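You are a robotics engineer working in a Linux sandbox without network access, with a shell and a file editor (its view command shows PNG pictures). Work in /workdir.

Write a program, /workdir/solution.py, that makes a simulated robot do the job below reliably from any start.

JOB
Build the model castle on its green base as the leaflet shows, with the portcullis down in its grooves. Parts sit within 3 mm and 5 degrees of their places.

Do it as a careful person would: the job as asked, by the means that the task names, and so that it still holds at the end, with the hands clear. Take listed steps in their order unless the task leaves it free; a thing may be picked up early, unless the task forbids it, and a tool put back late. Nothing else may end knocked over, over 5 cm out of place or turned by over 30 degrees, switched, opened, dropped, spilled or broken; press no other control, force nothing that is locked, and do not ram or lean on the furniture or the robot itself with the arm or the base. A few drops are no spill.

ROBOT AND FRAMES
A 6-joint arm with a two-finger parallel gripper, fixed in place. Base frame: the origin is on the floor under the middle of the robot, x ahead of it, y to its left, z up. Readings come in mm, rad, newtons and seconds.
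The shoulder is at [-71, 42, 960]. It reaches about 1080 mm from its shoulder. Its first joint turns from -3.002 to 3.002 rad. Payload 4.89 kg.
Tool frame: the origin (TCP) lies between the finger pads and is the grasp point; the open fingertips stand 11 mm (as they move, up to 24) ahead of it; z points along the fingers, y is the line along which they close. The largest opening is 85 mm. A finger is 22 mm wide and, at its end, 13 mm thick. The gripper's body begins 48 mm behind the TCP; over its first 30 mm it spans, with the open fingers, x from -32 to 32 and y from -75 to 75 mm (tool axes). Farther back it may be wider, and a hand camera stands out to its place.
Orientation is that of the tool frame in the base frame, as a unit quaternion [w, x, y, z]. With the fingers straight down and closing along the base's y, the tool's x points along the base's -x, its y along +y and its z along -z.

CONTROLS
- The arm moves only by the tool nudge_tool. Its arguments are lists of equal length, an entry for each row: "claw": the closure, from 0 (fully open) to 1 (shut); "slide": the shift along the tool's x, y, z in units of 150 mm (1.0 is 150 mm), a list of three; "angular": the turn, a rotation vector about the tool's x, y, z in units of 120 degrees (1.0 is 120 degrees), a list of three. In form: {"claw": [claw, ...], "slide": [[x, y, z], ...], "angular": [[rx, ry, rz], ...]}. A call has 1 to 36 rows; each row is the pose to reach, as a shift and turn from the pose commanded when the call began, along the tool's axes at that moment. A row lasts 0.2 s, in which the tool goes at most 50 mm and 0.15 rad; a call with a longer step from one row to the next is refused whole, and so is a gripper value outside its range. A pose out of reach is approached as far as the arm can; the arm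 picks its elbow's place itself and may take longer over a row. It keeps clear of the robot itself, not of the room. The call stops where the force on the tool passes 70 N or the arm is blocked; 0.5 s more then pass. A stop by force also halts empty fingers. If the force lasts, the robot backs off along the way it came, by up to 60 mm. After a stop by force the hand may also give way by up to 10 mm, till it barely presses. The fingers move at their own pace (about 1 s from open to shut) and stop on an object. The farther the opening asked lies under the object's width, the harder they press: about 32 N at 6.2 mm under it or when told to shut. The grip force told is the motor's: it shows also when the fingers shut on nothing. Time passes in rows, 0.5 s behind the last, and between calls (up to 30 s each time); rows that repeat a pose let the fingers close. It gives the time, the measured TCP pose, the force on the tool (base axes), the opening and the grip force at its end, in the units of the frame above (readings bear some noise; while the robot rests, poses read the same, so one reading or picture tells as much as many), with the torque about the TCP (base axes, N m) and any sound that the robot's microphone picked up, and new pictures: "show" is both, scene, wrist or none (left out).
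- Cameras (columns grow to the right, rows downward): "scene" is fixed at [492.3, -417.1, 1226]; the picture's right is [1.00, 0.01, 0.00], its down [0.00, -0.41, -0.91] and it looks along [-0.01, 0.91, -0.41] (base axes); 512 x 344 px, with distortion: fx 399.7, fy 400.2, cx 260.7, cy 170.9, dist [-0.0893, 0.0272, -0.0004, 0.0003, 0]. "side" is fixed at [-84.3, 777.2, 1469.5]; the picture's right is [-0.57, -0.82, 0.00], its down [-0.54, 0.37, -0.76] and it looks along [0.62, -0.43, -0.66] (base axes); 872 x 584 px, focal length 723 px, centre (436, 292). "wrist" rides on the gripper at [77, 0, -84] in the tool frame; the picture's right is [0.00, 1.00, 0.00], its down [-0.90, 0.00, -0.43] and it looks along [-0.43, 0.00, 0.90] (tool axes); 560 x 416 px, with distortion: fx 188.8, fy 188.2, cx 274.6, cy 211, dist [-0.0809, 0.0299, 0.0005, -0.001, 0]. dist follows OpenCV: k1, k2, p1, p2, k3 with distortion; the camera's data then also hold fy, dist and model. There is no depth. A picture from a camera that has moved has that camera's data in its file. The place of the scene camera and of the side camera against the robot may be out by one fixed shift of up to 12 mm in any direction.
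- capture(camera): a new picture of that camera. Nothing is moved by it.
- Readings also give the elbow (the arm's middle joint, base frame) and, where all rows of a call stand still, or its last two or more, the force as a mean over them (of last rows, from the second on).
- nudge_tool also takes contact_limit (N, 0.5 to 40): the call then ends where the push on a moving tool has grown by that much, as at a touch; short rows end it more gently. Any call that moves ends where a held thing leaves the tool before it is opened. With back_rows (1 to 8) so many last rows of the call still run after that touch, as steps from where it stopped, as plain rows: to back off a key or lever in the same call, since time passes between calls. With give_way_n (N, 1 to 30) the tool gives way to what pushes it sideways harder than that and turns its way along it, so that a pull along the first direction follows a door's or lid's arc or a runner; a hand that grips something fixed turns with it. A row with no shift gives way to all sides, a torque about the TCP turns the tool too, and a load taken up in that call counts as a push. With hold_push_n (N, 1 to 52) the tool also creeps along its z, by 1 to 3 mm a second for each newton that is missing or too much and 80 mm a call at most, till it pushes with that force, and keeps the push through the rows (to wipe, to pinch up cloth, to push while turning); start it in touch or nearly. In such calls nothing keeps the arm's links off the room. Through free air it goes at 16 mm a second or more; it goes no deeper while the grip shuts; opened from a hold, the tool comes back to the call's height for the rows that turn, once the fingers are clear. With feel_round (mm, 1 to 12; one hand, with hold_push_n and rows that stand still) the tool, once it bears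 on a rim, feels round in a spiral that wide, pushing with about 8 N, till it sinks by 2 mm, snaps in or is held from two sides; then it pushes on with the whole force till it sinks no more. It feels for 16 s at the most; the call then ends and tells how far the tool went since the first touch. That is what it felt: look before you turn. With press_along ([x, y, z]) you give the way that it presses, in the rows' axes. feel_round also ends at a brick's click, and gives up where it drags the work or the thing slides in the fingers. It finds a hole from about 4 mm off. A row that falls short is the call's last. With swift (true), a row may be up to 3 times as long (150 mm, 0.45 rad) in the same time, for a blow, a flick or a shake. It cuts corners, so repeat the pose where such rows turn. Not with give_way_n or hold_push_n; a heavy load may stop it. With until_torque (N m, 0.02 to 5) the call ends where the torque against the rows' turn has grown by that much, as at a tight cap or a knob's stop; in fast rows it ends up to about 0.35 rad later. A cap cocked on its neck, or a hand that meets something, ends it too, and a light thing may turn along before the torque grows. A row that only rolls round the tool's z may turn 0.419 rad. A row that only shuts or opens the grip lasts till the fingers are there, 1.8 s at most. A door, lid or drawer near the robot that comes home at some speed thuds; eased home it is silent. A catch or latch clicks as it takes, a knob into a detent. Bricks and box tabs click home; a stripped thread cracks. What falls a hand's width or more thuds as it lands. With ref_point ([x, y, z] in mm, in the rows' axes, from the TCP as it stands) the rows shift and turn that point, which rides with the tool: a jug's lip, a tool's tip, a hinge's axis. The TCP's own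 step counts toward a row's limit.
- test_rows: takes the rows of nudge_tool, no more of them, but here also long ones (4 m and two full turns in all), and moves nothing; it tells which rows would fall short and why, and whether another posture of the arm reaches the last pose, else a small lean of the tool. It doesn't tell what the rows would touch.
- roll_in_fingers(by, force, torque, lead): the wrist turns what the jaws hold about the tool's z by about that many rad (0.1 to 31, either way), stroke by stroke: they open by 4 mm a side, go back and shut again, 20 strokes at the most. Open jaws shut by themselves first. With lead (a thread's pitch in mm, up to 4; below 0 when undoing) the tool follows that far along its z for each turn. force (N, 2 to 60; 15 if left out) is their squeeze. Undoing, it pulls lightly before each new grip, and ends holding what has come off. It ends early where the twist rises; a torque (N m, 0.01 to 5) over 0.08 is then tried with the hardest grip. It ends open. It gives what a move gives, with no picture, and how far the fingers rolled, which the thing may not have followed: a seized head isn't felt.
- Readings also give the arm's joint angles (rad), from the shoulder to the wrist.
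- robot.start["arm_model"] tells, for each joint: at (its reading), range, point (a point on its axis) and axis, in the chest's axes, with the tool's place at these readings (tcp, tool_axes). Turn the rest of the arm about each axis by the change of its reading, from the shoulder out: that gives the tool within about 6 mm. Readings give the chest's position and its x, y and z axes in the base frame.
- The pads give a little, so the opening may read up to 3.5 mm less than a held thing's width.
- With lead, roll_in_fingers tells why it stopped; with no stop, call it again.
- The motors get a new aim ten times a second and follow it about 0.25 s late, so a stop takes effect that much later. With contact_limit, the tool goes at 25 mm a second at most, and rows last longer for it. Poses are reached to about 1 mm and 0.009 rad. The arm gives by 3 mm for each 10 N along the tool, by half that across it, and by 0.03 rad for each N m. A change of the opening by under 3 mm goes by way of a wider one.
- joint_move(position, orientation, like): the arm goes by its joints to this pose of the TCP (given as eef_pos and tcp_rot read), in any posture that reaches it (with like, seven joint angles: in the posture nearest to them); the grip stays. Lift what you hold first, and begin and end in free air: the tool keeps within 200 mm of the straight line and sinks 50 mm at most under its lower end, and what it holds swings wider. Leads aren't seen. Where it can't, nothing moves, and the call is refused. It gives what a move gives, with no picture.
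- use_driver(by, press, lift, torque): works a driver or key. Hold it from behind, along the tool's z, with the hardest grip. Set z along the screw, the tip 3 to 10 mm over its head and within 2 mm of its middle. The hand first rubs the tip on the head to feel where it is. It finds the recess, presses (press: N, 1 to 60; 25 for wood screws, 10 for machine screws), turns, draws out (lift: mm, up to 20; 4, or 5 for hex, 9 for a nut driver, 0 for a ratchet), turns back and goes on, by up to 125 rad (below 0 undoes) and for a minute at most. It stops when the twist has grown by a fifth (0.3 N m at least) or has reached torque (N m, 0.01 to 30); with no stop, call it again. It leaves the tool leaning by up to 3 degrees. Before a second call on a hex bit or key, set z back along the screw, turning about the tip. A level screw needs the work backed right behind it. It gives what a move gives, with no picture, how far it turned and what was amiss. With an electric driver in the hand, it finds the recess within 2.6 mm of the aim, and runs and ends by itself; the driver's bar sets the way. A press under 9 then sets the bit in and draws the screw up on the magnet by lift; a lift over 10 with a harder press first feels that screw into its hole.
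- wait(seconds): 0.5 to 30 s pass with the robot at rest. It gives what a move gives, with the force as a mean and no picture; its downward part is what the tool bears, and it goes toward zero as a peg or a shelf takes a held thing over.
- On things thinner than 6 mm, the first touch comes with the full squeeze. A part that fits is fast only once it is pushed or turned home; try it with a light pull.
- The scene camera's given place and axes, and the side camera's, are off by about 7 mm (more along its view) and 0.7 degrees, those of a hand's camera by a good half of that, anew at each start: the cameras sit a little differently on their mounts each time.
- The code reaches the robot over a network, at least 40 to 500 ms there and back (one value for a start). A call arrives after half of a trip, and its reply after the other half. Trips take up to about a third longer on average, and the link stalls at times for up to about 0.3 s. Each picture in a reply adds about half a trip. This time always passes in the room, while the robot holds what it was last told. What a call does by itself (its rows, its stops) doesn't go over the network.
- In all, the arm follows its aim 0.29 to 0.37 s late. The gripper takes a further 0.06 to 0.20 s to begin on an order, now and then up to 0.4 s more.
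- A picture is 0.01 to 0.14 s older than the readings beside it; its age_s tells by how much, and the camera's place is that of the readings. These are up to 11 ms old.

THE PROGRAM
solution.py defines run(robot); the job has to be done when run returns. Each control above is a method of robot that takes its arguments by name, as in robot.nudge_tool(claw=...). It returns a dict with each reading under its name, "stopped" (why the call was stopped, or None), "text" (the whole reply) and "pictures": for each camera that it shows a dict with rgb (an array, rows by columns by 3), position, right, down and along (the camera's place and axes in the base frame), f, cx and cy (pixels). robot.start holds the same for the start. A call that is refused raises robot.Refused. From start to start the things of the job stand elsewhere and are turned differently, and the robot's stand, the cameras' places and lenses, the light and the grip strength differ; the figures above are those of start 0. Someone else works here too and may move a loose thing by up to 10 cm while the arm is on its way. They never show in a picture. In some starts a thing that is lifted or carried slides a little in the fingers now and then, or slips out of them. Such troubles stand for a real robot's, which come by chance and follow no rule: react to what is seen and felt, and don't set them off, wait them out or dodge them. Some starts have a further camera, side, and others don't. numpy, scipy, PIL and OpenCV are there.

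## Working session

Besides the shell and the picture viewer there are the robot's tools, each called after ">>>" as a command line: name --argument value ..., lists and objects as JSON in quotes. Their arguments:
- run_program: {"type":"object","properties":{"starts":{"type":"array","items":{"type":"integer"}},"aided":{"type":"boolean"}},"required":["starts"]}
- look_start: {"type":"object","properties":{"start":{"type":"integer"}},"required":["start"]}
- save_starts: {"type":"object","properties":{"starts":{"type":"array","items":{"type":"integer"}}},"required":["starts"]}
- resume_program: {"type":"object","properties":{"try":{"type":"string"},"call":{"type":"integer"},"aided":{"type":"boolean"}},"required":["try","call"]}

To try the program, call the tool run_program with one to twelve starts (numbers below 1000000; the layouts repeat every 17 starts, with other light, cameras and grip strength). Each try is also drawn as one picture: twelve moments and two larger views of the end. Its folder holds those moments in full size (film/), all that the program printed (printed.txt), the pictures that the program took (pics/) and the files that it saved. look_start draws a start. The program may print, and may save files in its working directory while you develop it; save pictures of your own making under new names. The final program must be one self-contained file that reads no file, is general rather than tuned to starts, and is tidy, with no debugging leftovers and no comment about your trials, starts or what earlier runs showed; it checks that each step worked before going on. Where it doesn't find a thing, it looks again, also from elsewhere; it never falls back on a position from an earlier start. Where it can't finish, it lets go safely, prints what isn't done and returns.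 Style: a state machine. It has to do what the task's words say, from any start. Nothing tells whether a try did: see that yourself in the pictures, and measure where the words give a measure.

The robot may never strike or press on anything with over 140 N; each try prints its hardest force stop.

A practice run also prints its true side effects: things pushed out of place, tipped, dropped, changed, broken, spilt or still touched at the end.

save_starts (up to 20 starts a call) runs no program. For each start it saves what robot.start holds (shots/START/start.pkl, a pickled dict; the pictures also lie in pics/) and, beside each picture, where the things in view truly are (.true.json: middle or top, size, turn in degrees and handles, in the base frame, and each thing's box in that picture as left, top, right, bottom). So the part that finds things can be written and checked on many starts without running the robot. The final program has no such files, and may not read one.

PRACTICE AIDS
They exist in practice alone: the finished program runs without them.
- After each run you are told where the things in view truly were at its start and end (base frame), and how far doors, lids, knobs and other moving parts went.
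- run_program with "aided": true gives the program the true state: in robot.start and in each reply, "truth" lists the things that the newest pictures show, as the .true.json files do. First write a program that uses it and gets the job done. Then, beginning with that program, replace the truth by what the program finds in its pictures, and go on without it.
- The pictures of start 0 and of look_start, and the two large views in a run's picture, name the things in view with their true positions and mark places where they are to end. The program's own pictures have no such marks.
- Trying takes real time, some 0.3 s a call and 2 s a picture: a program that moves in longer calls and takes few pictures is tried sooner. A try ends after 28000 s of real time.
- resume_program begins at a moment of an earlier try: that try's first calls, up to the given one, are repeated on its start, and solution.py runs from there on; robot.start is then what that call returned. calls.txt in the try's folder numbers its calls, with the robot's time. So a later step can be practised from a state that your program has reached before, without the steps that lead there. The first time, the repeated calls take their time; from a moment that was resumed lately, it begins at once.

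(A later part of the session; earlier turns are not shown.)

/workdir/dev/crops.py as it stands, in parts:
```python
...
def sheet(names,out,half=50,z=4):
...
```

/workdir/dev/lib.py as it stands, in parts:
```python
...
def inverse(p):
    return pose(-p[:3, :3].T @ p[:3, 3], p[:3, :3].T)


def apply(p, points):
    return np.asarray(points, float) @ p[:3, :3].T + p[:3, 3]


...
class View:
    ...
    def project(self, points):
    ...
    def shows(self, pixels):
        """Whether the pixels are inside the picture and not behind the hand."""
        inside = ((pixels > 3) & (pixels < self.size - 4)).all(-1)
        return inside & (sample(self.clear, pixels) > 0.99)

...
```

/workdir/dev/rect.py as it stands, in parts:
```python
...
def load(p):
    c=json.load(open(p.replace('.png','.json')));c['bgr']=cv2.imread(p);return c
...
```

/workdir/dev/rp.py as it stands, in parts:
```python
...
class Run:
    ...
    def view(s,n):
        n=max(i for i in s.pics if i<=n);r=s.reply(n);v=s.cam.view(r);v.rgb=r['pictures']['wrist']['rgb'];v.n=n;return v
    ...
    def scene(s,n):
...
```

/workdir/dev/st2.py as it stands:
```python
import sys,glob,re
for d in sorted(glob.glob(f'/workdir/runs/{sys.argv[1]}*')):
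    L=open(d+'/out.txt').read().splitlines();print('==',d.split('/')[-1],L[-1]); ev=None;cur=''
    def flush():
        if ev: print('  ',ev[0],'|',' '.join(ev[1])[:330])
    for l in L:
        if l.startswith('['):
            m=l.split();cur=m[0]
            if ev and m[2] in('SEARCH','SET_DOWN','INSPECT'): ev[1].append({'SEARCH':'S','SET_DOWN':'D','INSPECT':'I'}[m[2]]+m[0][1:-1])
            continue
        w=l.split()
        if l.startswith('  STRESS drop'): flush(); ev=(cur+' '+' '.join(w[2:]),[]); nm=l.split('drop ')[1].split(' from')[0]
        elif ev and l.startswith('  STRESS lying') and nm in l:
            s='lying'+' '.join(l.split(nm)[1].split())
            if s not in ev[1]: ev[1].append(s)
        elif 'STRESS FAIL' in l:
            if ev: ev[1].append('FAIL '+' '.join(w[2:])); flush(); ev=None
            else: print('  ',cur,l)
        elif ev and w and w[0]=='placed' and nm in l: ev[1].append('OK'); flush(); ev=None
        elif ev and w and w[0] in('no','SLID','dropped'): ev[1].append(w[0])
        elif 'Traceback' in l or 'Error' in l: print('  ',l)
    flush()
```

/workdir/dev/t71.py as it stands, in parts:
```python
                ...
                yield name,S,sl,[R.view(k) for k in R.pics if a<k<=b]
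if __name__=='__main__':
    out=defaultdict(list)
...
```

>>> run_program --starts '[216,217,218,219,220,221,222,223]' --aided true

```text
start 216: the program ran to its end; ended at 2336 s after 828 calls; force stops 0; side effects: none; picture: runs/025_start216/film.png
truly, at the start (base frame, mm): castle base middle [512.0, 471.0, 752.0], turned -45.0 degrees; tall tower drum middle [453.0, 854.0, 768.0], turned 142.0 degrees; tall tower drum middle [417.0, 793.0, 768.0], turned 118.0 degrees; tall tower drum middle [715.0, 410.0, 768.0], turned -50.0 degrees; tall tower drum middle [853.0, 461.0, 768.0], turned 5.0 degrees; short tower drum middle [500.0, 715.0, 757.0], turned -173.0 degrees; red cone roof middle [558.0, 632.0, 761.0], turned 88.0 degrees; round battlement middle [448.0, 661.0, 749.0], turned 47.0 degrees; short castle wall middle [315.0, 639.0, 761.0], turned 77.0 degrees; gate pier middle [524.0, 829.0, 767.0], turned -121.0 degrees; short tower drum middle [770.0, 321.0, 757.0], turned -58.0 degrees; red cone roof middle [782.0, 542.0, 761.0], turned 134.0 degrees; round battlement middle [692.0, 267.0, 749.0], turned 114.0 degrees; short castle wall middle [615.0, 320.0, 761.0], turned -38.0 degrees; gate pier middle [569.0, 275.0, 767.0], turned -12.0 degrees; long castle wall middle [608.0, 713.0, 761.0], turned 118.0 degrees
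truly, at the end (base frame, mm): castle base middle [512.0, 471.0, 752.0], turned -45.0 degrees; tall tower drum middle [530.0, 368.0, 786.0], turned 159.0 degrees; tall tower drum middle [494.0, 573.0, 786.0], turned 102.0 degrees; tall tower drum middle [614.0, 453.0, 786.0], turned -35.0 degrees; tall tower drum middle [409.0, 488.0, 786.0], turned 53.0 degrees; short tower drum middle [493.0, 573.0, 825.0], turned -175.0 degrees; red cone roof middle [493.0, 573.0, 857.0], turned 135.0 degrees; round battlement middle [417.0, 551.0, 762.0], turned -2.0 degrees; short castle wall middle [452.0, 531.0, 779.0], turned 45.0 degrees; gate pier middle [498.0, 401.0, 785.0], turned -45.0 degrees; short tower drum middle [614.0, 453.0, 825.0], turned -44.0 degrees; red cone roof middle [613.0, 454.0, 857.0], turned 121.0 degrees; round battlement middle [410.0, 488.0, 817.0], turned 46.0 degrees; short castle wall middle [572.0, 411.0, 779.0], turned 45.0 degrees; gate pier middle [441.0, 456.0, 785.0], turned 135.0 degrees; long castle wall middle [554.0, 514.0, 779.0], turned 135.0 degrees

start 217: the program ran to its end; ended at 2658 s after 906 calls; force stops 0; side effects: none; picture: runs/025_start217/film.png
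truly, at the start (base frame, mm): castle base middle [540.0, 66.0, 752.0], turned -94.0 degrees; tall tower drum middle [701.0, 387.0, 768.0], turned 166.0 degrees; tall tower drum middle [748.0, 308.0, 768.0], turned -115.0 degrees; tall tower drum middle [884.0, -215.0, 768.0], turned 14.0 degrees; tall tower drum middle [656.0, -134.0, 768.0], turned -117.0 degrees; short tower drum middle [662.0, 314.0, 757.0], turned 10.0 degrees; red cone roof middle [630.0, 251.0, 761.0], turned -92.0 degrees; round battlement middle [456.0, 283.0, 749.0], turned 60.0 degrees; short castle wall middle [543.0, 301.0, 761.0], turned -175.0 degrees; gate pier middle [778.0, 427.0, 767.0], turned 144.0 degrees; short tower drum middle [568.0, -221.0, 757.0], turned 35.0 degrees; red cone roof middle [552.0, -150.0, 761.0], turned 145.0 degrees; round battlement middle [467.0, -94.0, 749.0], turned -2.0 degrees; short castle wall middle [557.0, -88.0, 761.0], turned -12.0 degrees; gate pier middle [645.0, -201.0, 767.0], turned -179.0 degrees; long castle wall middle [773.0, 165.0, 761.0], turned -86.0 degrees
truly, at the end (base frame, mm): castle base middle [540.0, 66.0, 752.0], turned -94.0 degrees; tall tower drum middle [474.0, -15.0, 786.0], turned -89.0 degrees; tall tower drum middle [605.0, 147.0, 786.0], turned -129.0 degrees; tall tower drum middle [485.0, 155.0, 786.0], turned 15.0 degrees; tall tower drum middle [594.0, -23.0, 786.0], turned -117.0 degrees; short tower drum middle [605.0, 147.0, 825.0], turned 48.0 degrees; red cone roof middle [605.0, 147.0, 857.0], turned -108.0 degrees; round battlement middle [485.0, 155.0, 817.0], turned 131.0 degrees; short castle wall middle [545.0, 151.0, 779.0], turned 177.0 degrees; gate pier middle [483.0, 110.0, 785.0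], turned 86.0 degrees; short tower drum middle [594.0, -23.0, 825.0], turned 50.0 degrees; red cone roof middle [594.0, -22.0, 857.0], turned 146.0 degrees; round battlement middle [474.0, -15.0, 817.0], turned -4.0 degrees; short castle wall middle [534.0, -19.0, 779.0], turned -4.0 degrees; gate pier middle [478.0, 30.0, 785.0], turned -94.0 degrees; long castle wall middle [688.0, 131.0, 770.0], turned -150.0 degrees

start 218: the program ran to its end; ended at 2546 s after 898 calls; force stops 0; side effects: none; picture: runs/025_start218/film.png
truly, at the start (base frame, mm): castle base middle [489.0, 437.0, 752.0], turned -43.0 degrees; tall tower drum middle [496.0, 737.0, 768.0], turned -161.0 degrees; tall tower drum middle [308.0, 488.0, 768.0], turned -3.0 degrees; tall tower drum middle [922.0, 492.0, 768.0], turned -82.0 degrees; tall tower drum middle [817.0, 408.0, 768.0], turned -156.0 degrees; short tower drum middle [487.0, 645.0, 757.0], turned 100.0 degrees; red cone roof middle [363.0, 821.0, 761.0], turned -24.0 degrees; round battlement middle [243.0, 537.0, 749.0], turned 167.0 degrees; short castle wall middle [313.0, 613.0, 761.0], turned 24.0 degrees; gate pier middle [393.0, 725.0, 767.0], turned -139.0 degrees; short tower drum middle [652.0, 350.0, 757.0], turned 24.0 degrees; red cone roof middle [714.0, 401.0, 761.0], turned -105.0 degrees; round battlement middle [554.0, 269.0, 749.0], turned -95.0 degrees; short castle wall middle [655.0, 203.0, 761.0], turned 76.0 degrees; gate pier middle [660.0, 485.0, 767.0], turned -31.0 degrees; long castle wall middle [608.0, 640.0, 761.0], turned -48.0 degrees
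truly, at the end (base frame, mm): castle base middle [489.0, 437.0, 752.0], turned -43.0 degrees; tall tower drum middle [469.0, 539.0, 786.0], turned -161.0 degrees; tall tower drum middle [510.0, 335.0, 786.0], turned -50.0 degrees; tall tower drum middle [386.0, 452.0, 786.0], turned -113.0 degrees; tall tower drum middle [592.0, 422.0, 786.0], turned -142.0 degrees; short tower drum middle [469.0, 539.0, 825.0], turned 104.0 degrees; red cone roof middle [592.0, 421.0, 857.0], turned -31.0 degrees; round battlement middle [386.0, 452.0, 817.0], turned -65.0 degrees; short castle wall middle [427.0, 496.0, 779.0], turned 47.0 degrees; gate pier middle [419.0, 421.0, 785.0], turned 137.0 degrees; short tower drum middle [592.0, 422.0, 825.0], turned 38.0 degrees; red cone roof middle [469.0, 539.0, 857.0], turned -90.0 degrees; round battlement middle [509.0, 335.0, 817.0], turned -89.0 degrees; short castle wall middle [554.0, 376.0, 780.0], turned 47.0 degrees; gate pier middle [543.0, 413.0, 783.0], turned -79.0 degrees; long castle wall middle [531.0, 481.0, 779.0], turned -43.0 degrees

start 219: the program ran to its end; ended at 3001 s after 1048 calls; force stops 0; side effects: none; picture: runs/025_start219/film.png
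truly, at the start (base frame, mm): castle base middle [414.0, 428.0, 752.0], turned -45.0 degrees; tall tower drum middle [367.0, 775.0, 768.0], turned 125.0 degrees; tall tower drum middle [326.0, 602.0, 768.0], turned -48.0 degrees; tall tower drum middle [523.0, 313.0, 768.0], turned -148.0 degrees; tall tower drum middle [685.0, 366.0, 768.0], turned 163.0 degrees; short tower drum middle [294.0, 849.0, 757.0], turned -40.0 degrees; red cone roof middle [399.0, 644.0, 761.0], turned 149.0 degrees; round battlement middle [194.0, 569.0, 749.0], turned -138.0 degrees; short castle wall middle [249.0, 635.0, 761.0], turned 29.0 degrees; gate pier middle [223.0, 512.0, 767.0], turned 28.0 degrees; short tower drum middle [620.0, 417.0, 757.0], turned -88.0 degrees; red cone roof middle [588.0, 355.0, 761.0], turned -138.0 degrees; round battlement middle [533.0, 183.0, 749.0], turned 21.0 degrees; short castle wall middle [617.0, 257.0, 761.0], turned 26.0 degrees; gate pier middle [829.0, 469.0, 767.0], turned 105.0 degrees; long castle wall middle [670.0, 475.0, 761.0], turned -56.0 degrees
truly, at the end (base frame, mm): castle base middle [414.0, 428.0, 752.0], turned -45.0 degrees; tall tower drum middle [431.0, 325.0, 786.0], turned -26.0 degrees; tall tower drum middle [423.0, 708.0, 760.0], turned 100.0 degrees; tall tower drum middle [517.0, 410.0, 786.0], turned -132.0 degrees; tall tower drum middle [311.0, 445.0, 786.0], turned -166.0 degrees; short tower drum middle [294.0, 849.0, 757.0], turned -40.0 degrees; red cone roof middle [325.0, 660.0, 761.0], turned 123.0 degrees; round battlement middle [311.0, 445.0, 817.0], turned -68.0 degrees; short castle wall middle [353.0, 488.0, 779.0], turned 45.0 degrees; gate pier middle [400.0, 357.0, 785.0], turned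 -45.0 degrees; short tower drum middle [516.0, 410.0, 825.0], turned -88.0 degrees; red cone roof middle [516.0, 410.0, 857.0], turned -121.0 degrees; round battlement middle [431.0, 325.0, 817.0], turned -45.0 degrees; short castle wall middle [474.0, 367.0, 779.0], turned 45.0 degrees; gate pier middle [343.0, 413.0, 785.0], turned 135.0 degrees; long castle wall middle [456.0, 470.0, 779.0], turned 135.0 degrees

start 220: the program ran to its end; ended at 1887 s after 615 calls; force stops 0; side effects: none; picture: runs/025_start220/film.png
truly, at the start (base frame, mm): castle base middle [473.0, 493.0, 752.0], turned -47.0 degrees; tall tower drum middle [250.0, 616.0, 768.0], turned 53.0 degrees; tall tower drum middle [403.0, 796.0, 768.0], turned 114.0 degrees; tall tower drum middle [738.0, 563.0, 768.0], turned 14.0 degrees; tall tower drum middle [849.0, 491.0, 768.0], turned -63.0 degrees; short tower drum middle [536.0, 792.0, 757.0], turned -150.0 degrees; red cone roof middle [407.0, 664.0, 761.0], turned 147.0 degrees; round battlement middle [468.0, 731.0, 749.0], turned -115.0 degrees; short castle wall middle [370.0, 708.0, 761.0], turned -146.0 degrees; gate pier middle [314.0, 576.0, 767.0], turned 148.0 degrees; short tower drum middle [781.0, 394.0, 757.0], turned 9.0 degrees; red cone roof middle [702.0, 426.0, 761.0], turned 83.0 degrees; round battlement middle [593.0, 249.0, 749.0], turned -13.0 degrees; short castle wall middle [676.0, 313.0, 761.0], turned 33.0 degrees; gate pier middle [549.0, 330.0, 767.0], turned 68.0 degrees; long castle wall middle [594.0, 695.0, 761.0], turned 117.0 degrees
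truly, at the end (base frame, mm): castle base middle [473.0, 493.0, 752.0], turned -47.0 degrees; tall tower drum middle [487.0, 390.0, 786.0], turned -4.0 degrees; tall tower drum middle [459.0, 597.0, 786.0], turned 99.0 degrees; tall tower drum middle [575.0, 472.0, 786.0], turned -16.0 degrees; tall tower drum middle [371.0, 515.0, 786.0], turned -16.0 degrees; short tower drum middle [459.0, 597.0, 825.0], turned -165.0 degrees; red cone roof middle [459.0, 598.0, 857.0], turned 103.0 degrees; round battlement middle [371.0, 515.0, 817.0], turned 178.0 degrees; short castle wall middle [415.0, 556.0, 779.0], turned -137.0 degrees; gate pier middle [457.0, 423.0, 785.0], turned -47.0 degrees; short tower drum middle [575.0, 472.0, 825.0], turned 25.0 degrees; red cone roof middle [575.0, 472.0, 857.0], turned 86.0 degrees; round battlement middle [487.0, 391.0, 817.0], turned -47.0 degrees; short castle wall middle [531.0, 431.0, 779.0], turned 43.0 degrees; gate pier middle [402.0, 482.0, 785.0], turned 133.0 degrees; long castle wall middle [517.0, 534.0, 779.0], turned 133.0 degrees

start 221: the program ran to its end; ended at 2450 s after 907 calls; force stops 0; side effects: none; picture: runs/025_start221/film.png
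truly, at the start (base frame, mm): castle base middle [484.0, 357.0, 752.0], turned -45.0 degrees; tall tower drum middle [426.0, 617.0, 768.0], turned 33.0 degrees; tall tower drum middle [485.0, 646.0, 768.0], turned 38.0 degrees; tall tower drum middle [748.0, 376.0, 768.0], turned -28.0 degrees; tall tower drum middle [865.0, 380.0, 768.0], turned -141.0 degrees; short tower drum middle [393.0, 702.0, 757.0], turned 90.0 degrees; red cone roof middle [427.0, 527.0, 761.0], turned 54.0 degrees; round battlement middle [258.0, 478.0, 749.0], turned 45.0 degrees; short castle wall middle [361.0, 564.0, 761.0], turned -163.0 degrees; gate pier middle [510.0, 573.0, 767.0], turned 31.0 degrees; short tower drum middle [740.0, 274.0, 757.0], turned -39.0 degrees; red cone roof middle [681.0, 330.0, 761.0], turned -146.0 degrees; round battlement middle [565.0, 198.0, 749.0], turned -162.0 degrees; short castle wall middle [693.0, 190.0, 761.0], turned 54.0 degrees; gate pier middle [662.0, 240.0, 767.0], turned -34.0 degrees; long castle wall middle [600.0, 588.0, 761.0], turned 138.0 degrees
truly, at the end (base frame, mm): castle base middle [484.0, 356.0, 752.0], turned -45.0 degrees; tall tower drum middle [465.0, 459.0, 786.0], turned 18.0 degrees; tall tower drum middle [381.0, 373.0, 786.0], turned 12.0 degrees; tall tower drum middle [586.0, 340.0, 786.0], turned -29.0 degrees; tall tower drum middle [501.0, 254.0, 786.0], turned 161.0 degrees; short tower drum middle [465.0, 458.0, 825.0], turned 60.0 degrees; red cone roof middle [465.0, 458.0, 857.0], turned -16.0 degrees; round battlement middle [381.0, 373.0, 817.0], turned -90.0 degrees; short castle wall middle [544.0, 296.0, 779.0], turned 45.0 degrees; gate pier middle [413.0, 342.0, 785.0], turned 136.0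 degrees; short tower drum middle [585.0, 339.0, 825.0], turned 25.0 degrees; red cone roof middle [585.0, 340.0, 857.0], turned -88.0 degrees; round battlement middle [501.0, 254.0, 817.0], turned -180.0 degrees; short castle wall middle [423.0, 416.0, 779.0], turned 45.0 degrees; gate pier middle [469.0, 286.0, 785.0], turned -45.0 degrees; long castle wall middle [525.0, 399.0, 779.0], turned 136.0 degrees

start 222: the program ran to its end; ended at 2860 s after 1016 calls; force stops 0; side effects: none; picture: runs/025_start222/film.png
truly, at the start (base frame, mm): castle base middle [478.0, 424.0, 752.0], turned -45.0 degrees; tall tower drum middle [364.0, 682.0, 768.0], turned -68.0 degrees; tall tower drum middle [429.0, 605.0, 768.0], turned 176.0 degrees; tall tower drum middle [605.0, 321.0, 768.0], turned 144.0 degrees; tall tower drum middle [553.0, 266.0, 768.0], turned 173.0 degrees; short tower drum middle [466.0, 682.0, 757.0], turned 21.0 degrees; red cone roof middle [300.0, 495.0, 761.0], turned 107.0 degrees; round battlement middle [265.0, 586.0, 749.0], turned -99.0 degrees; short castle wall middle [334.0, 825.0, 761.0], turned 130.0 degrees; gate pier middle [509.0, 799.0, 767.0], turned -115.0 degrees; short tower drum middle [758.0, 385.0, 757.0], turned 38.0 degrees; red cone roof middle [714.0, 513.0, 761.0], turned -44.0 degrees; round battlement middle [599.0, 185.0, 749.0], turned -54.0 degrees; short castle wall middle [677.0, 257.0, 761.0], turned 36.0 degrees; gate pier middle [693.0, 418.0, 767.0], turned 43.0 degrees; long castle wall middle [588.0, 678.0, 761.0], turned -53.0 degrees
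truly, at the end (base frame, mm): castle base middle [478.0, 424.0, 752.0], turned -45.0 degrees; tall tower drum middle [376.0, 442.0, 786.0], turned -101.0 degrees; tall tower drum middle [461.0, 527.0, 786.0], turned 177.0 degrees; tall tower drum middle [581.0, 406.0, 786.0], turned 158.0 degrees; tall tower drum middle [495.0, 322.0, 786.0], turned -173.0 degrees; short tower drum middle [461.0, 526.0, 825.0], turned 19.0 degrees; red cone roof middle [461.0, 526.0, 857.0], turned 86.0 degrees; round battlement middle [376.0, 442.0, 817.0], turned -135.0 degrees; short castle wall middle [538.0, 364.0, 779.0], turned -135.0 degrees; gate pier middle [407.0, 410.0, 785.0], turned 135.0 degrees; short tower drum middle [581.0, 406.0, 825.0], turned 53.0 degrees; red cone roof middle [581.0, 407.0, 857.0], turned 25.0 degrees; round battlement middle [495.0, 322.0, 817.0], turned -91.0 degrees; short castle wall middle [418.0, 484.0, 779.0], turned 45.0 degrees; gate pier middle [464.0, 354.0, 785.0], turned -46.0 degrees; long castle wall middle [521.0, 467.0, 779.0], turned -45.0 degrees

start 223: the program ran to its end; ended at 2242 s after 787 calls; force stops 0; side effects: none; picture: runs/025_start223/film.png
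truly, at the start (base frame, mm): castle base middle [514.0, 302.0, 752.0], turned -44.0 degrees; tall tower drum middle [452.0, 638.0, 768.0], turned 44.0 degrees; tall tower drum middle [591.0, 582.0, 768.0], turned -123.0 degrees; tall tower drum middle [799.0, 382.0, 768.0], turned -91.0 degrees; tall tower drum middle [847.0, 288.0, 768.0], turned 31.0 degrees; short tower drum middle [357.0, 380.0, 757.0], turned -142.0 degrees; red cone roof middle [505.0, 593.0, 761.0], turned 141.0 degrees; round battlement middle [278.0, 453.0, 749.0], turned -167.0 degrees; short castle wall middle [339.0, 522.0, 761.0], turned -129.0 degrees; gate pier middle [543.0, 694.0, 767.0], turned -170.0 degrees; short tower drum middle [639.0, 421.0, 757.0], turned 70.0 degrees; red cone roof middle [792.0, 225.0, 761.0], turned -121.0 degrees; round battlement middle [629.0, 168.0, 749.0], turned 84.0 degrees; short castle wall middle [654.0, 93.0, 761.0], turned 56.0 degrees; gate pier middle [961.0, 400.0, 767.0], turned 50.0 degrees; long castle wall middle [731.0, 476.0, 761.0], turned 129.0 degrees
truly, at the end (base frame, mm): castle base middle [514.0, 302.0, 752.0], turned -44.0 degrees; tall tower drum middle [411.0, 318.0, 786.0], turned 27.0 degrees; tall tower drum middle [494.0, 405.0, 786.0], turned -138.0 degrees; tall tower drum middle [617.0, 287.0, 786.0], turned -77.0 degrees; tall tower drum middle [534.0, 200.0, 786.0], turned 16.0 degrees; short tower drum middle [617.0, 287.0, 825.0], turned -128.0 degrees; red cone roof middle [494.0, 405.0, 857.0], turned 137.0 degrees; round battlement middle [411.0, 318.0, 817.0], turned -179.0 degrees; short castle wall middle [575.0, 243.0, 779.0], turned -134.0 degrees; gate pier middle [444.0, 287.0, 785.0],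 turned 136.0 degrees; short tower drum middle [494.0, 405.0, 825.0], turned 84.0 degrees; red cone roof middle [617.0, 287.0, 857.0], turned -77.0 degrees; round battlement middle [533.0, 200.0, 817.0], turned 91.0 degrees; short castle wall middle [452.0, 361.0, 779.0], turned 46.0 degrees; gate pier middle [633.0, 235.0, 761.0], turned 93.0 degrees; long castle wall middle [556.0, 346.0, 779.0], turned 136.0 degrees
```

```bash
cd /workdir/dev; python3 st2.py 025 | cut -c1-330
```

```text
== 025_start216 cpu 929 calls 828
   [305] gate pier from [-226. 242. 62.] | dropped S309 SLID D326 S331 OK
   [387] portcullis from [-155. -43. 56.] | dropped S391 lying[0. 1. 0.] [-154. -83. 2.] S397 FAIL portcullis I cannot get hold of the portcullis
   [439] battlement from [-116. -10. 88.] | dropped S443 S449 OK
   [655]   STRESS FAIL battlement I could not find a missing part
   [763] keep roof from [122. 142. 122.] | dropped S767 OK
== 025_start217 cpu 1850 calls 906
   [268] long wall from [-66. 128. 72.] | dropped S272 S278 S301 S324 S347 S370 S393 S416 FAIL long wall I could not find a missing part
   [477] gate pier from [216. 98. 61.] | dropped S481 lying[-0.9 0. 0.5] [213. 61. 34.] OK
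   [596] lintel from [-2. 94. 85.] | dropped S600 S606 lying[0.3 0.3 0.9] [ 2. 104. 27.] OK
   [727] short drum from [-143. 75. 86.] | dropped S731 OK
   [826] cone roof from [145. 42. 117.] | dropped S830 OK
== 025_start218 cpu 1521 calls 898
   [63] tall drum from [-125. -59. 43.] | dropped S67 lying[0. 1. 0.] [-185. -62. 20.] OK
   [205] tall drum from [-79. -65. 100.] | dropped S209 lying[0. 1. 0.] [-157. -132. 20.] D225 S231 OK
   [383] gate pier from [ 68. 112. 68.] | dropped S387 lying[ 0. -1. 0.] [ 55. 214. 9.] OK
   [472] gate pier from [ 88. 50. 101.] | dropped S476 S482 S505 S528 S551 S574 FAIL gate pier I could not find a missing part
   [584] battlement from [-173. -80. 57.] | dropped S588 OK
   [656] short drum from [-139. 141. 61.] | dropped S660 OK
   [733] cone roof from [152. 120. 84.] | dropped S737 OK
   [782] cone roof from [-232. 154. 52.] | dropped S786 lying[ 0. 0.8 -0.5] [-200. 159. 12.] D804 S810 OK
== 025_start219 cpu 1148 calls 1048
   [40] keep from [-97. 167. 53.] | dropped S44 lying[0. 1. 0.] [-127. 116. 21.] D62 S68 OK
   [110] tall drum from [-84. 61. 53.] | dropped S114 lying[ 0. 0. -1.] [-85. 60. 39.] D142 S149 D176 S181 D206 S211 D241 S246 D275 S280 FAIL tall drum I could not carry the part to its place
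   [340] tall drum from [-76. 50. 94.] | dropped S344 lying[ 0. 0. -1.] [-86. 60. 39.] OK
   [560] gate pier from [-197. -75. 58.] | dropped S564 lying[0. 1. 0.] [-146. -58. 9.] OK
   [680] portcullis from [-136. -8. 61.] | dropped S684 lying[-1. 0. 0.] [ 28. -187. 19.] D702 S708 lying[-0.5 0.9 -0.1] [-194. 204. 21.] D726 S731 lying[-0.5 0.9 -0.1] [-195. 203. 21.] FAIL portcullis I cannot get hold of the portcullis
   [771] battlement from [-160. -58. 70.] | dropped S775 no S788 D894 S899 OK
== 025_start220 cpu 716 calls 615
   [124] tall drum from [-177. -73. 79.] | dropped S128 lying[0. 1. 0.] [-167. -85. 20.] OK
   [255] short wall from [270. 28. 88.] | dropped S259 OK
   [368] portcullis from [-96. -34. 100.] | dropped S372 lying[0. 1. 0.] [-143. -39. 2.] S378 S386 lying[0. 1. 0.] [-144. -41. 2.] FAIL portcullis I cannot get hold of the portcullis
== 025_start221 cpu 1256 calls 907
   [124] tall drum from [-203. 120. 67.] | dropped S128 OK
   [200] long wall from [-23. 127. 77.] | dropped S204 OK
   [250] short wall from [-195. 44. 60.] | dropped S254 lying[0. 1. 0.] [-215. 81. 7.] OK
   [389] gate pier from [130. -6. 83.] | dropped S393 lying[-0.3 1. -0. ] [195. -18. 19.] D409 S415 OK
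   [464] portcullis from [-75. -39. 100.] | dropped S468 S474 S499 S505 no S535 lying[-0.9 0.4 -0.2] [127. 39. 36.] S542 S548 lying[-0.8 0.6 0.2] [-366. 320. 61.] FAIL portcullis I cannot get hold of the portcullis
   [716] short drum from [199. 103. 57.] | dropped S720 OK
   [845] turret from [-22. 134. 81.] | dropped S849 lying[0. 1. 0.] [-56. 140. 11.] D867 S873 OK
== 025_start222 cpu 1444 calls 1016
   [243] short wall from [111. 14. 92.] | dropped S247 lying[0. 0. 1.] [111. 12. 39.] OK
   [286] short wall from [-298. 147. 55.] | dropped S290 OK
   [328] gate pier from [ 68. 54. 101.] | dropped S332 lying[-0. -1. 0.] [27. 57. 70.] OK
   [421] gate pier from [149. -0. 63.] | dropped S425 lying[0. 1. 0.] [168. -36. 9.] D442 S447 lying[0. 1. 0.] [189. -14. 9.] D466 S474 SLID D495 SLID S501 OK
   [541] portcullis from [-115. -12. 84.] | dropped S545 lying[ 0. 1. -0.] [-159. 7. 14.] S551 lying[ 0. 1. -0.] [-159. 7. 15.] D567 S573 lying[ 0. 1. -0.] [-160. 7. 15.] D590 S594 D616 S621 D637 S641 D657 S661 D677 S682 FAIL portcullis I could not find a missing part
   [818] cone roof from [-218. 80. 74.] | dropped S822 OK
   [864] cone roof from [ 99. 173. 79.] | dropped S868 lying[ 0. 0.8 -0.5] [ 99. 248. 12.] D887 S893 lying[ 0. 0.8 -0.5] [174. 112. 12.] D909 S915 OK
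   [957] keep roof from [ 79. 157. 96.] | dropped S961 OK
   [999] turret from [-45. 96. 127.] | dropped S1003 lying[0. 1. 0.] [-36. 275. 11.] S1009 lying[0. 1. 0.] [-36. 273. 11.] FAIL turret I cannot get hold of the turret
== 025_start223 cpu 1609 calls 787
   [111] tall drum from [-252. 166. 32.] | dropped S115 OK
   [215] short wall from [-204. 21. 75.] | dropped S219 lying[-1. 0. 0.] [-187. -16. 39.] OK
   [303] gate pier from [-221. 255. 59.] | dropped S307 OK
   [377] gate pier from [150. 60. 58.] | dropped S381 S387 S410 S433 S456 S479 S502 FAIL gate pier I could not find a missing part
   [514] battlement from [-249. -55. 70.] | dropped S518 OK
   [581] short drum from [-166. -54. 63.] | dropped S585 OK
   [676] cone roof from [138. 84. 113.] | dropped S680 lying[ 0. 0.8 -0.5] [231. 170. 12.] D699 S705 OK
```

```bash
cd /workdir/dev; grep -h "dropped" /workdir/runs/{01[1-68],024}*/out.txt | awk '{$1="";print}' | sed 's/\[.*//' | sort | uniq -c; python3 - <<'E'
import pickle
for s,n,nm in((216,655,'battlement'),(217,278,'long'),(218,482,'pier'),(223,387,'pier'),(219,120,'tall')):
    calls,sn=pickle.load(open(f'/workdir/runs/025_start{s}/calls.pkl','rb'))
    import numpy as np
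    b=[x for x in sn if x['n']<=n][-1]['base']
    tr=[c[2]['truth'] for c in calls[:n+1] if c[2].get('truth')][-1]
    print(s,[( (np.linalg.inv(b)@np.r_[t['centre'],1])[:3].round().tolist(),t.get('tilt')) for t in tr if nm in t['name']])
E
grep -n "battlement" /workdir/runs/025_start216/out.txt | sed -n '12,30p' | cut -c1-150
```

```text
      1  cone roof 
      2  keep roof 
      1  lintel 
      2  long wall 
      1  portcullis 
      3  short wall 
      3  tall drum 
      1  time: 124.4
      1  time: 440.2
216 [([-124.0, -10.0, 22.0], 49), ([-85.0, -60.0, 77.0], 0)]
217 [([-74.0, 144.0, 30.0], 10)]
218 [([-39.0, -60.0, 45.0], 0), ([59.0, 10.0, 46.0], 117)]
223 [([-39.0, -59.0, 44.0], 0), ([131.0, 47.0, 33.0], 48)]
219 [([-279.0, 212.0, 28.0], 0), ([-86.0, 61.0, 46.0], 0), ([158.0, -3.0, 28.0], 0), ([235.0, 149.0, 28.0], 0)]
343:  search [('battlement', 1)] TRUTH round battlement [-396.    9.   13.] tilt 49
345:[472] 1272s PLAN battlement
347:[472] 1272s APPROACH battlement
349:[473] 1307s GRASP battlement
352:[481] 1319s LIFT battlement
354:[482] 1321s CARRY battlement
357:[484] 1340s SEAT battlement
362:[491] 1350s RELEASE battlement
364:  TRUTH round battlement [-39.  50. -55.] tilt 49
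365:  placed battlement 0.7 [0.  0.2 0.8] 1.0
366:[495] 1356s PLAN battlement
367:[495] 1356s SEARCH battlement
368:  confirm battlement []
369:  search [('battlement', 1)] TRUTH round battlement [-39.  50. -56.] tilt 49
371:[517] 1413s PLAN battlement
372:[517] 1413s SEARCH battlement
373:  confirm battlement []
374:  search [('battlement', 1)] TRUTH round battlement [-39.  50. -56.] tilt 49
376:[540] 1498s PLAN battlement
```

```bash
cd /workdir/dev; cat > t73.py <<'E'
from rp import *
def crops(name,n,place,count=3,size=130,z=3.1,end=None):
    R=Run(name); S=R.scene(n); p=apply(S.base.pose,place)
    end=end or [x['n'] for x in R.snaps if x['n']>n][0]
    V=[R.view(k) for k in R.pics if n<k<=end]; V=[v for v in V if v.shows(v.project(p[None]))[0]]
    V.sort(key=lambda v:np.linalg.norm(v.eye-p))
    return [cv2.putText(cv2.resize(cv2.getRectSubPix(v.rgb[...,::-1].copy(),(size,size),tuple(map(float,v.project(p)))),None,fx=z,fy=z,interpolation=cv2.INTER_CUBIC),f'{name[-3:]}:{v.n}',(5,20),0,.6,(0,255,255),2) for v in V[:count]]
def truth_of(name,n,nm):
    R=Run(name); S=R.scene(n); tr=[c[2]['truth'] for c in R.calls if c[2].get('truth')][-1]
    return [apply(inverse(S.base.pose),t['centre']) for t in tr if nm in t['name'] and t.get('tilt',0)>8]
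if __name__=='__main__':
    ims=[]
    for s,n,nm in((217,272,'long'),(218,476,'pier'),(223,381,'pier')):
        p=truth_of(f'025_start{s}',n,nm); print(s,p); ims+=crops(f'025_start{s}',n,p[0])
    sheet(ims,3)
E
python3 t73.py
```

```text
217 [array([-74.47323152, 144.14826545,  30.01409941])]
218 [array([56.14238818, 19.38952452, 43.40557972])]
223 [array([133.08864536,  34.33830502,  20.41159688])]
```

View /workdir/v/a.png

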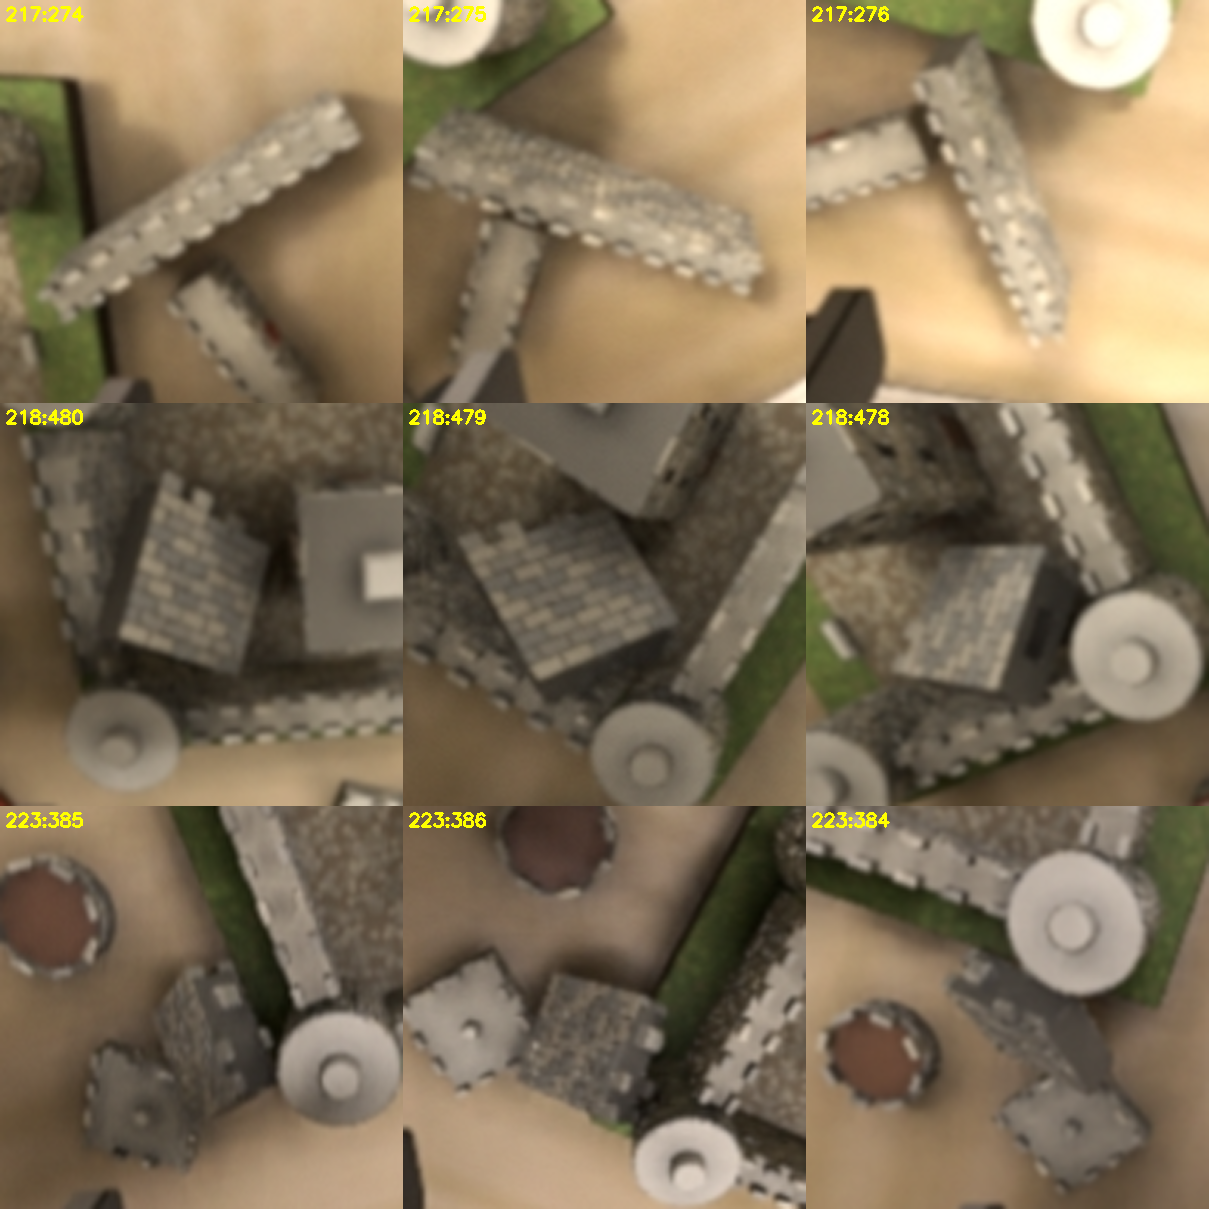

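```bash
cd /workdir/dev; ls; wc -l src/*; cat build.py
```

```text
build.py
c_009_18.pkl
c_009_19.pkl
c_009_23.pkl
c_009_24.pkl
c_009_25.pkl
c_009_29.pkl
c_009_31.pkl
c_009_32.pkl
cal0.py
cal1.py
cand_18.pkl
cand_19.pkl
cand_23.pkl
cand_24.pkl
cand_25.pkl
cand_29.pkl
cand_31.pkl
cand_32.pkl
crops.py
dbg.py
dev_log.py
dips.py
e1.py
e10.py
e11.py
e2.py
e3.py
e4.py
e40.py
e41.py
e42.py
e43.py
e44.py
e45.py
e46.py
e5.py
e50.py
e6.py
e7.py
e8.py
e9.py
e_head.py
ed.py
exp2_common.py
exp_common.py
leaf.py
leafcmp.py
lib.py
lib_old.py
meas.py
meas2.py
meas3.py
poses5.pkl
rect.py
rp.py
seats.py
shw.py
sm.py
src
src_011
src_012
src_015
src_017
src_019
src_024
st.sh
st2.py
stress.py
stress2.py
stress3.py
stress4.py
t1.py
t10.py
t11.py
t12.py
t13.py
t14.py
t15.py
t16.py
t17.py
t18.py
t19.py
t2.py
t20.py
t21.py
t22.py
t23.py
t24.py
t25.py
t26.py
t27.py
t3.py
t30.py
t31.py
t32.py
t33.py
t34.py
t35.py
t36.py
t37.py
t38.py
t39.py
t4.py
t40.py
t41.py
t42.py
t43.py
t44.py
t45.py
t46.py
t47.py
t48.py
t49.py
t4b.py
t5.py
t50.py
t51.py
t52.py
t53.py
t54.py
t55.py
t56.py
t57.py
t58.py
t59.py
t6.py
t60.py
t61.py
t62.py
t63.py
t64.py
t65.py
t66.py
t67.py
t68.py
t69.py
t7.py
t70.py
t71.py
t72.py
t73.py
t8.py
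t9.py
tidy1.py
tidy2.py
util.py
x5.npy
x6_0.npy
x6_2.npy
x6_6.npy
    93 src/00_head.py
   142 src/10_shapes.py
   123 src/20_kit.py
   177 src/30_view.py
   119 src/35_chart.py
   141 src/40_arm.py
   161 src/45_hand.py
    76 src/50_base.py
   215 src/55_find.py
   170 src/60_scene.py
   288 src/65_plan.py
   406 src/70_job.py
  2111 total
import glob,sys,re
src=''.join(open(f).read() for f in sorted(glob.glob('/workdir/dev/src/*.py')))
lg=open('/workdir/dev/dev_log.py').read()
open('/workdir/dev/lib.py','w').write(src+'\n'+lg)
if sys.argv[1:]==['final']:
    out=''.join(l for l in src.splitlines(True) if not re.match(r'\s*log\(',l))
    open('/workdir/solution.py','w').write(out.rstrip()+'\n')
elif len(sys.argv)>1:
    extra=''.join(open(f).read() for f in sys.argv[1:] if f!='-')
    open('/workdir/solution.py','w').write(src+'\n'+lg+'\n'+extra)
```

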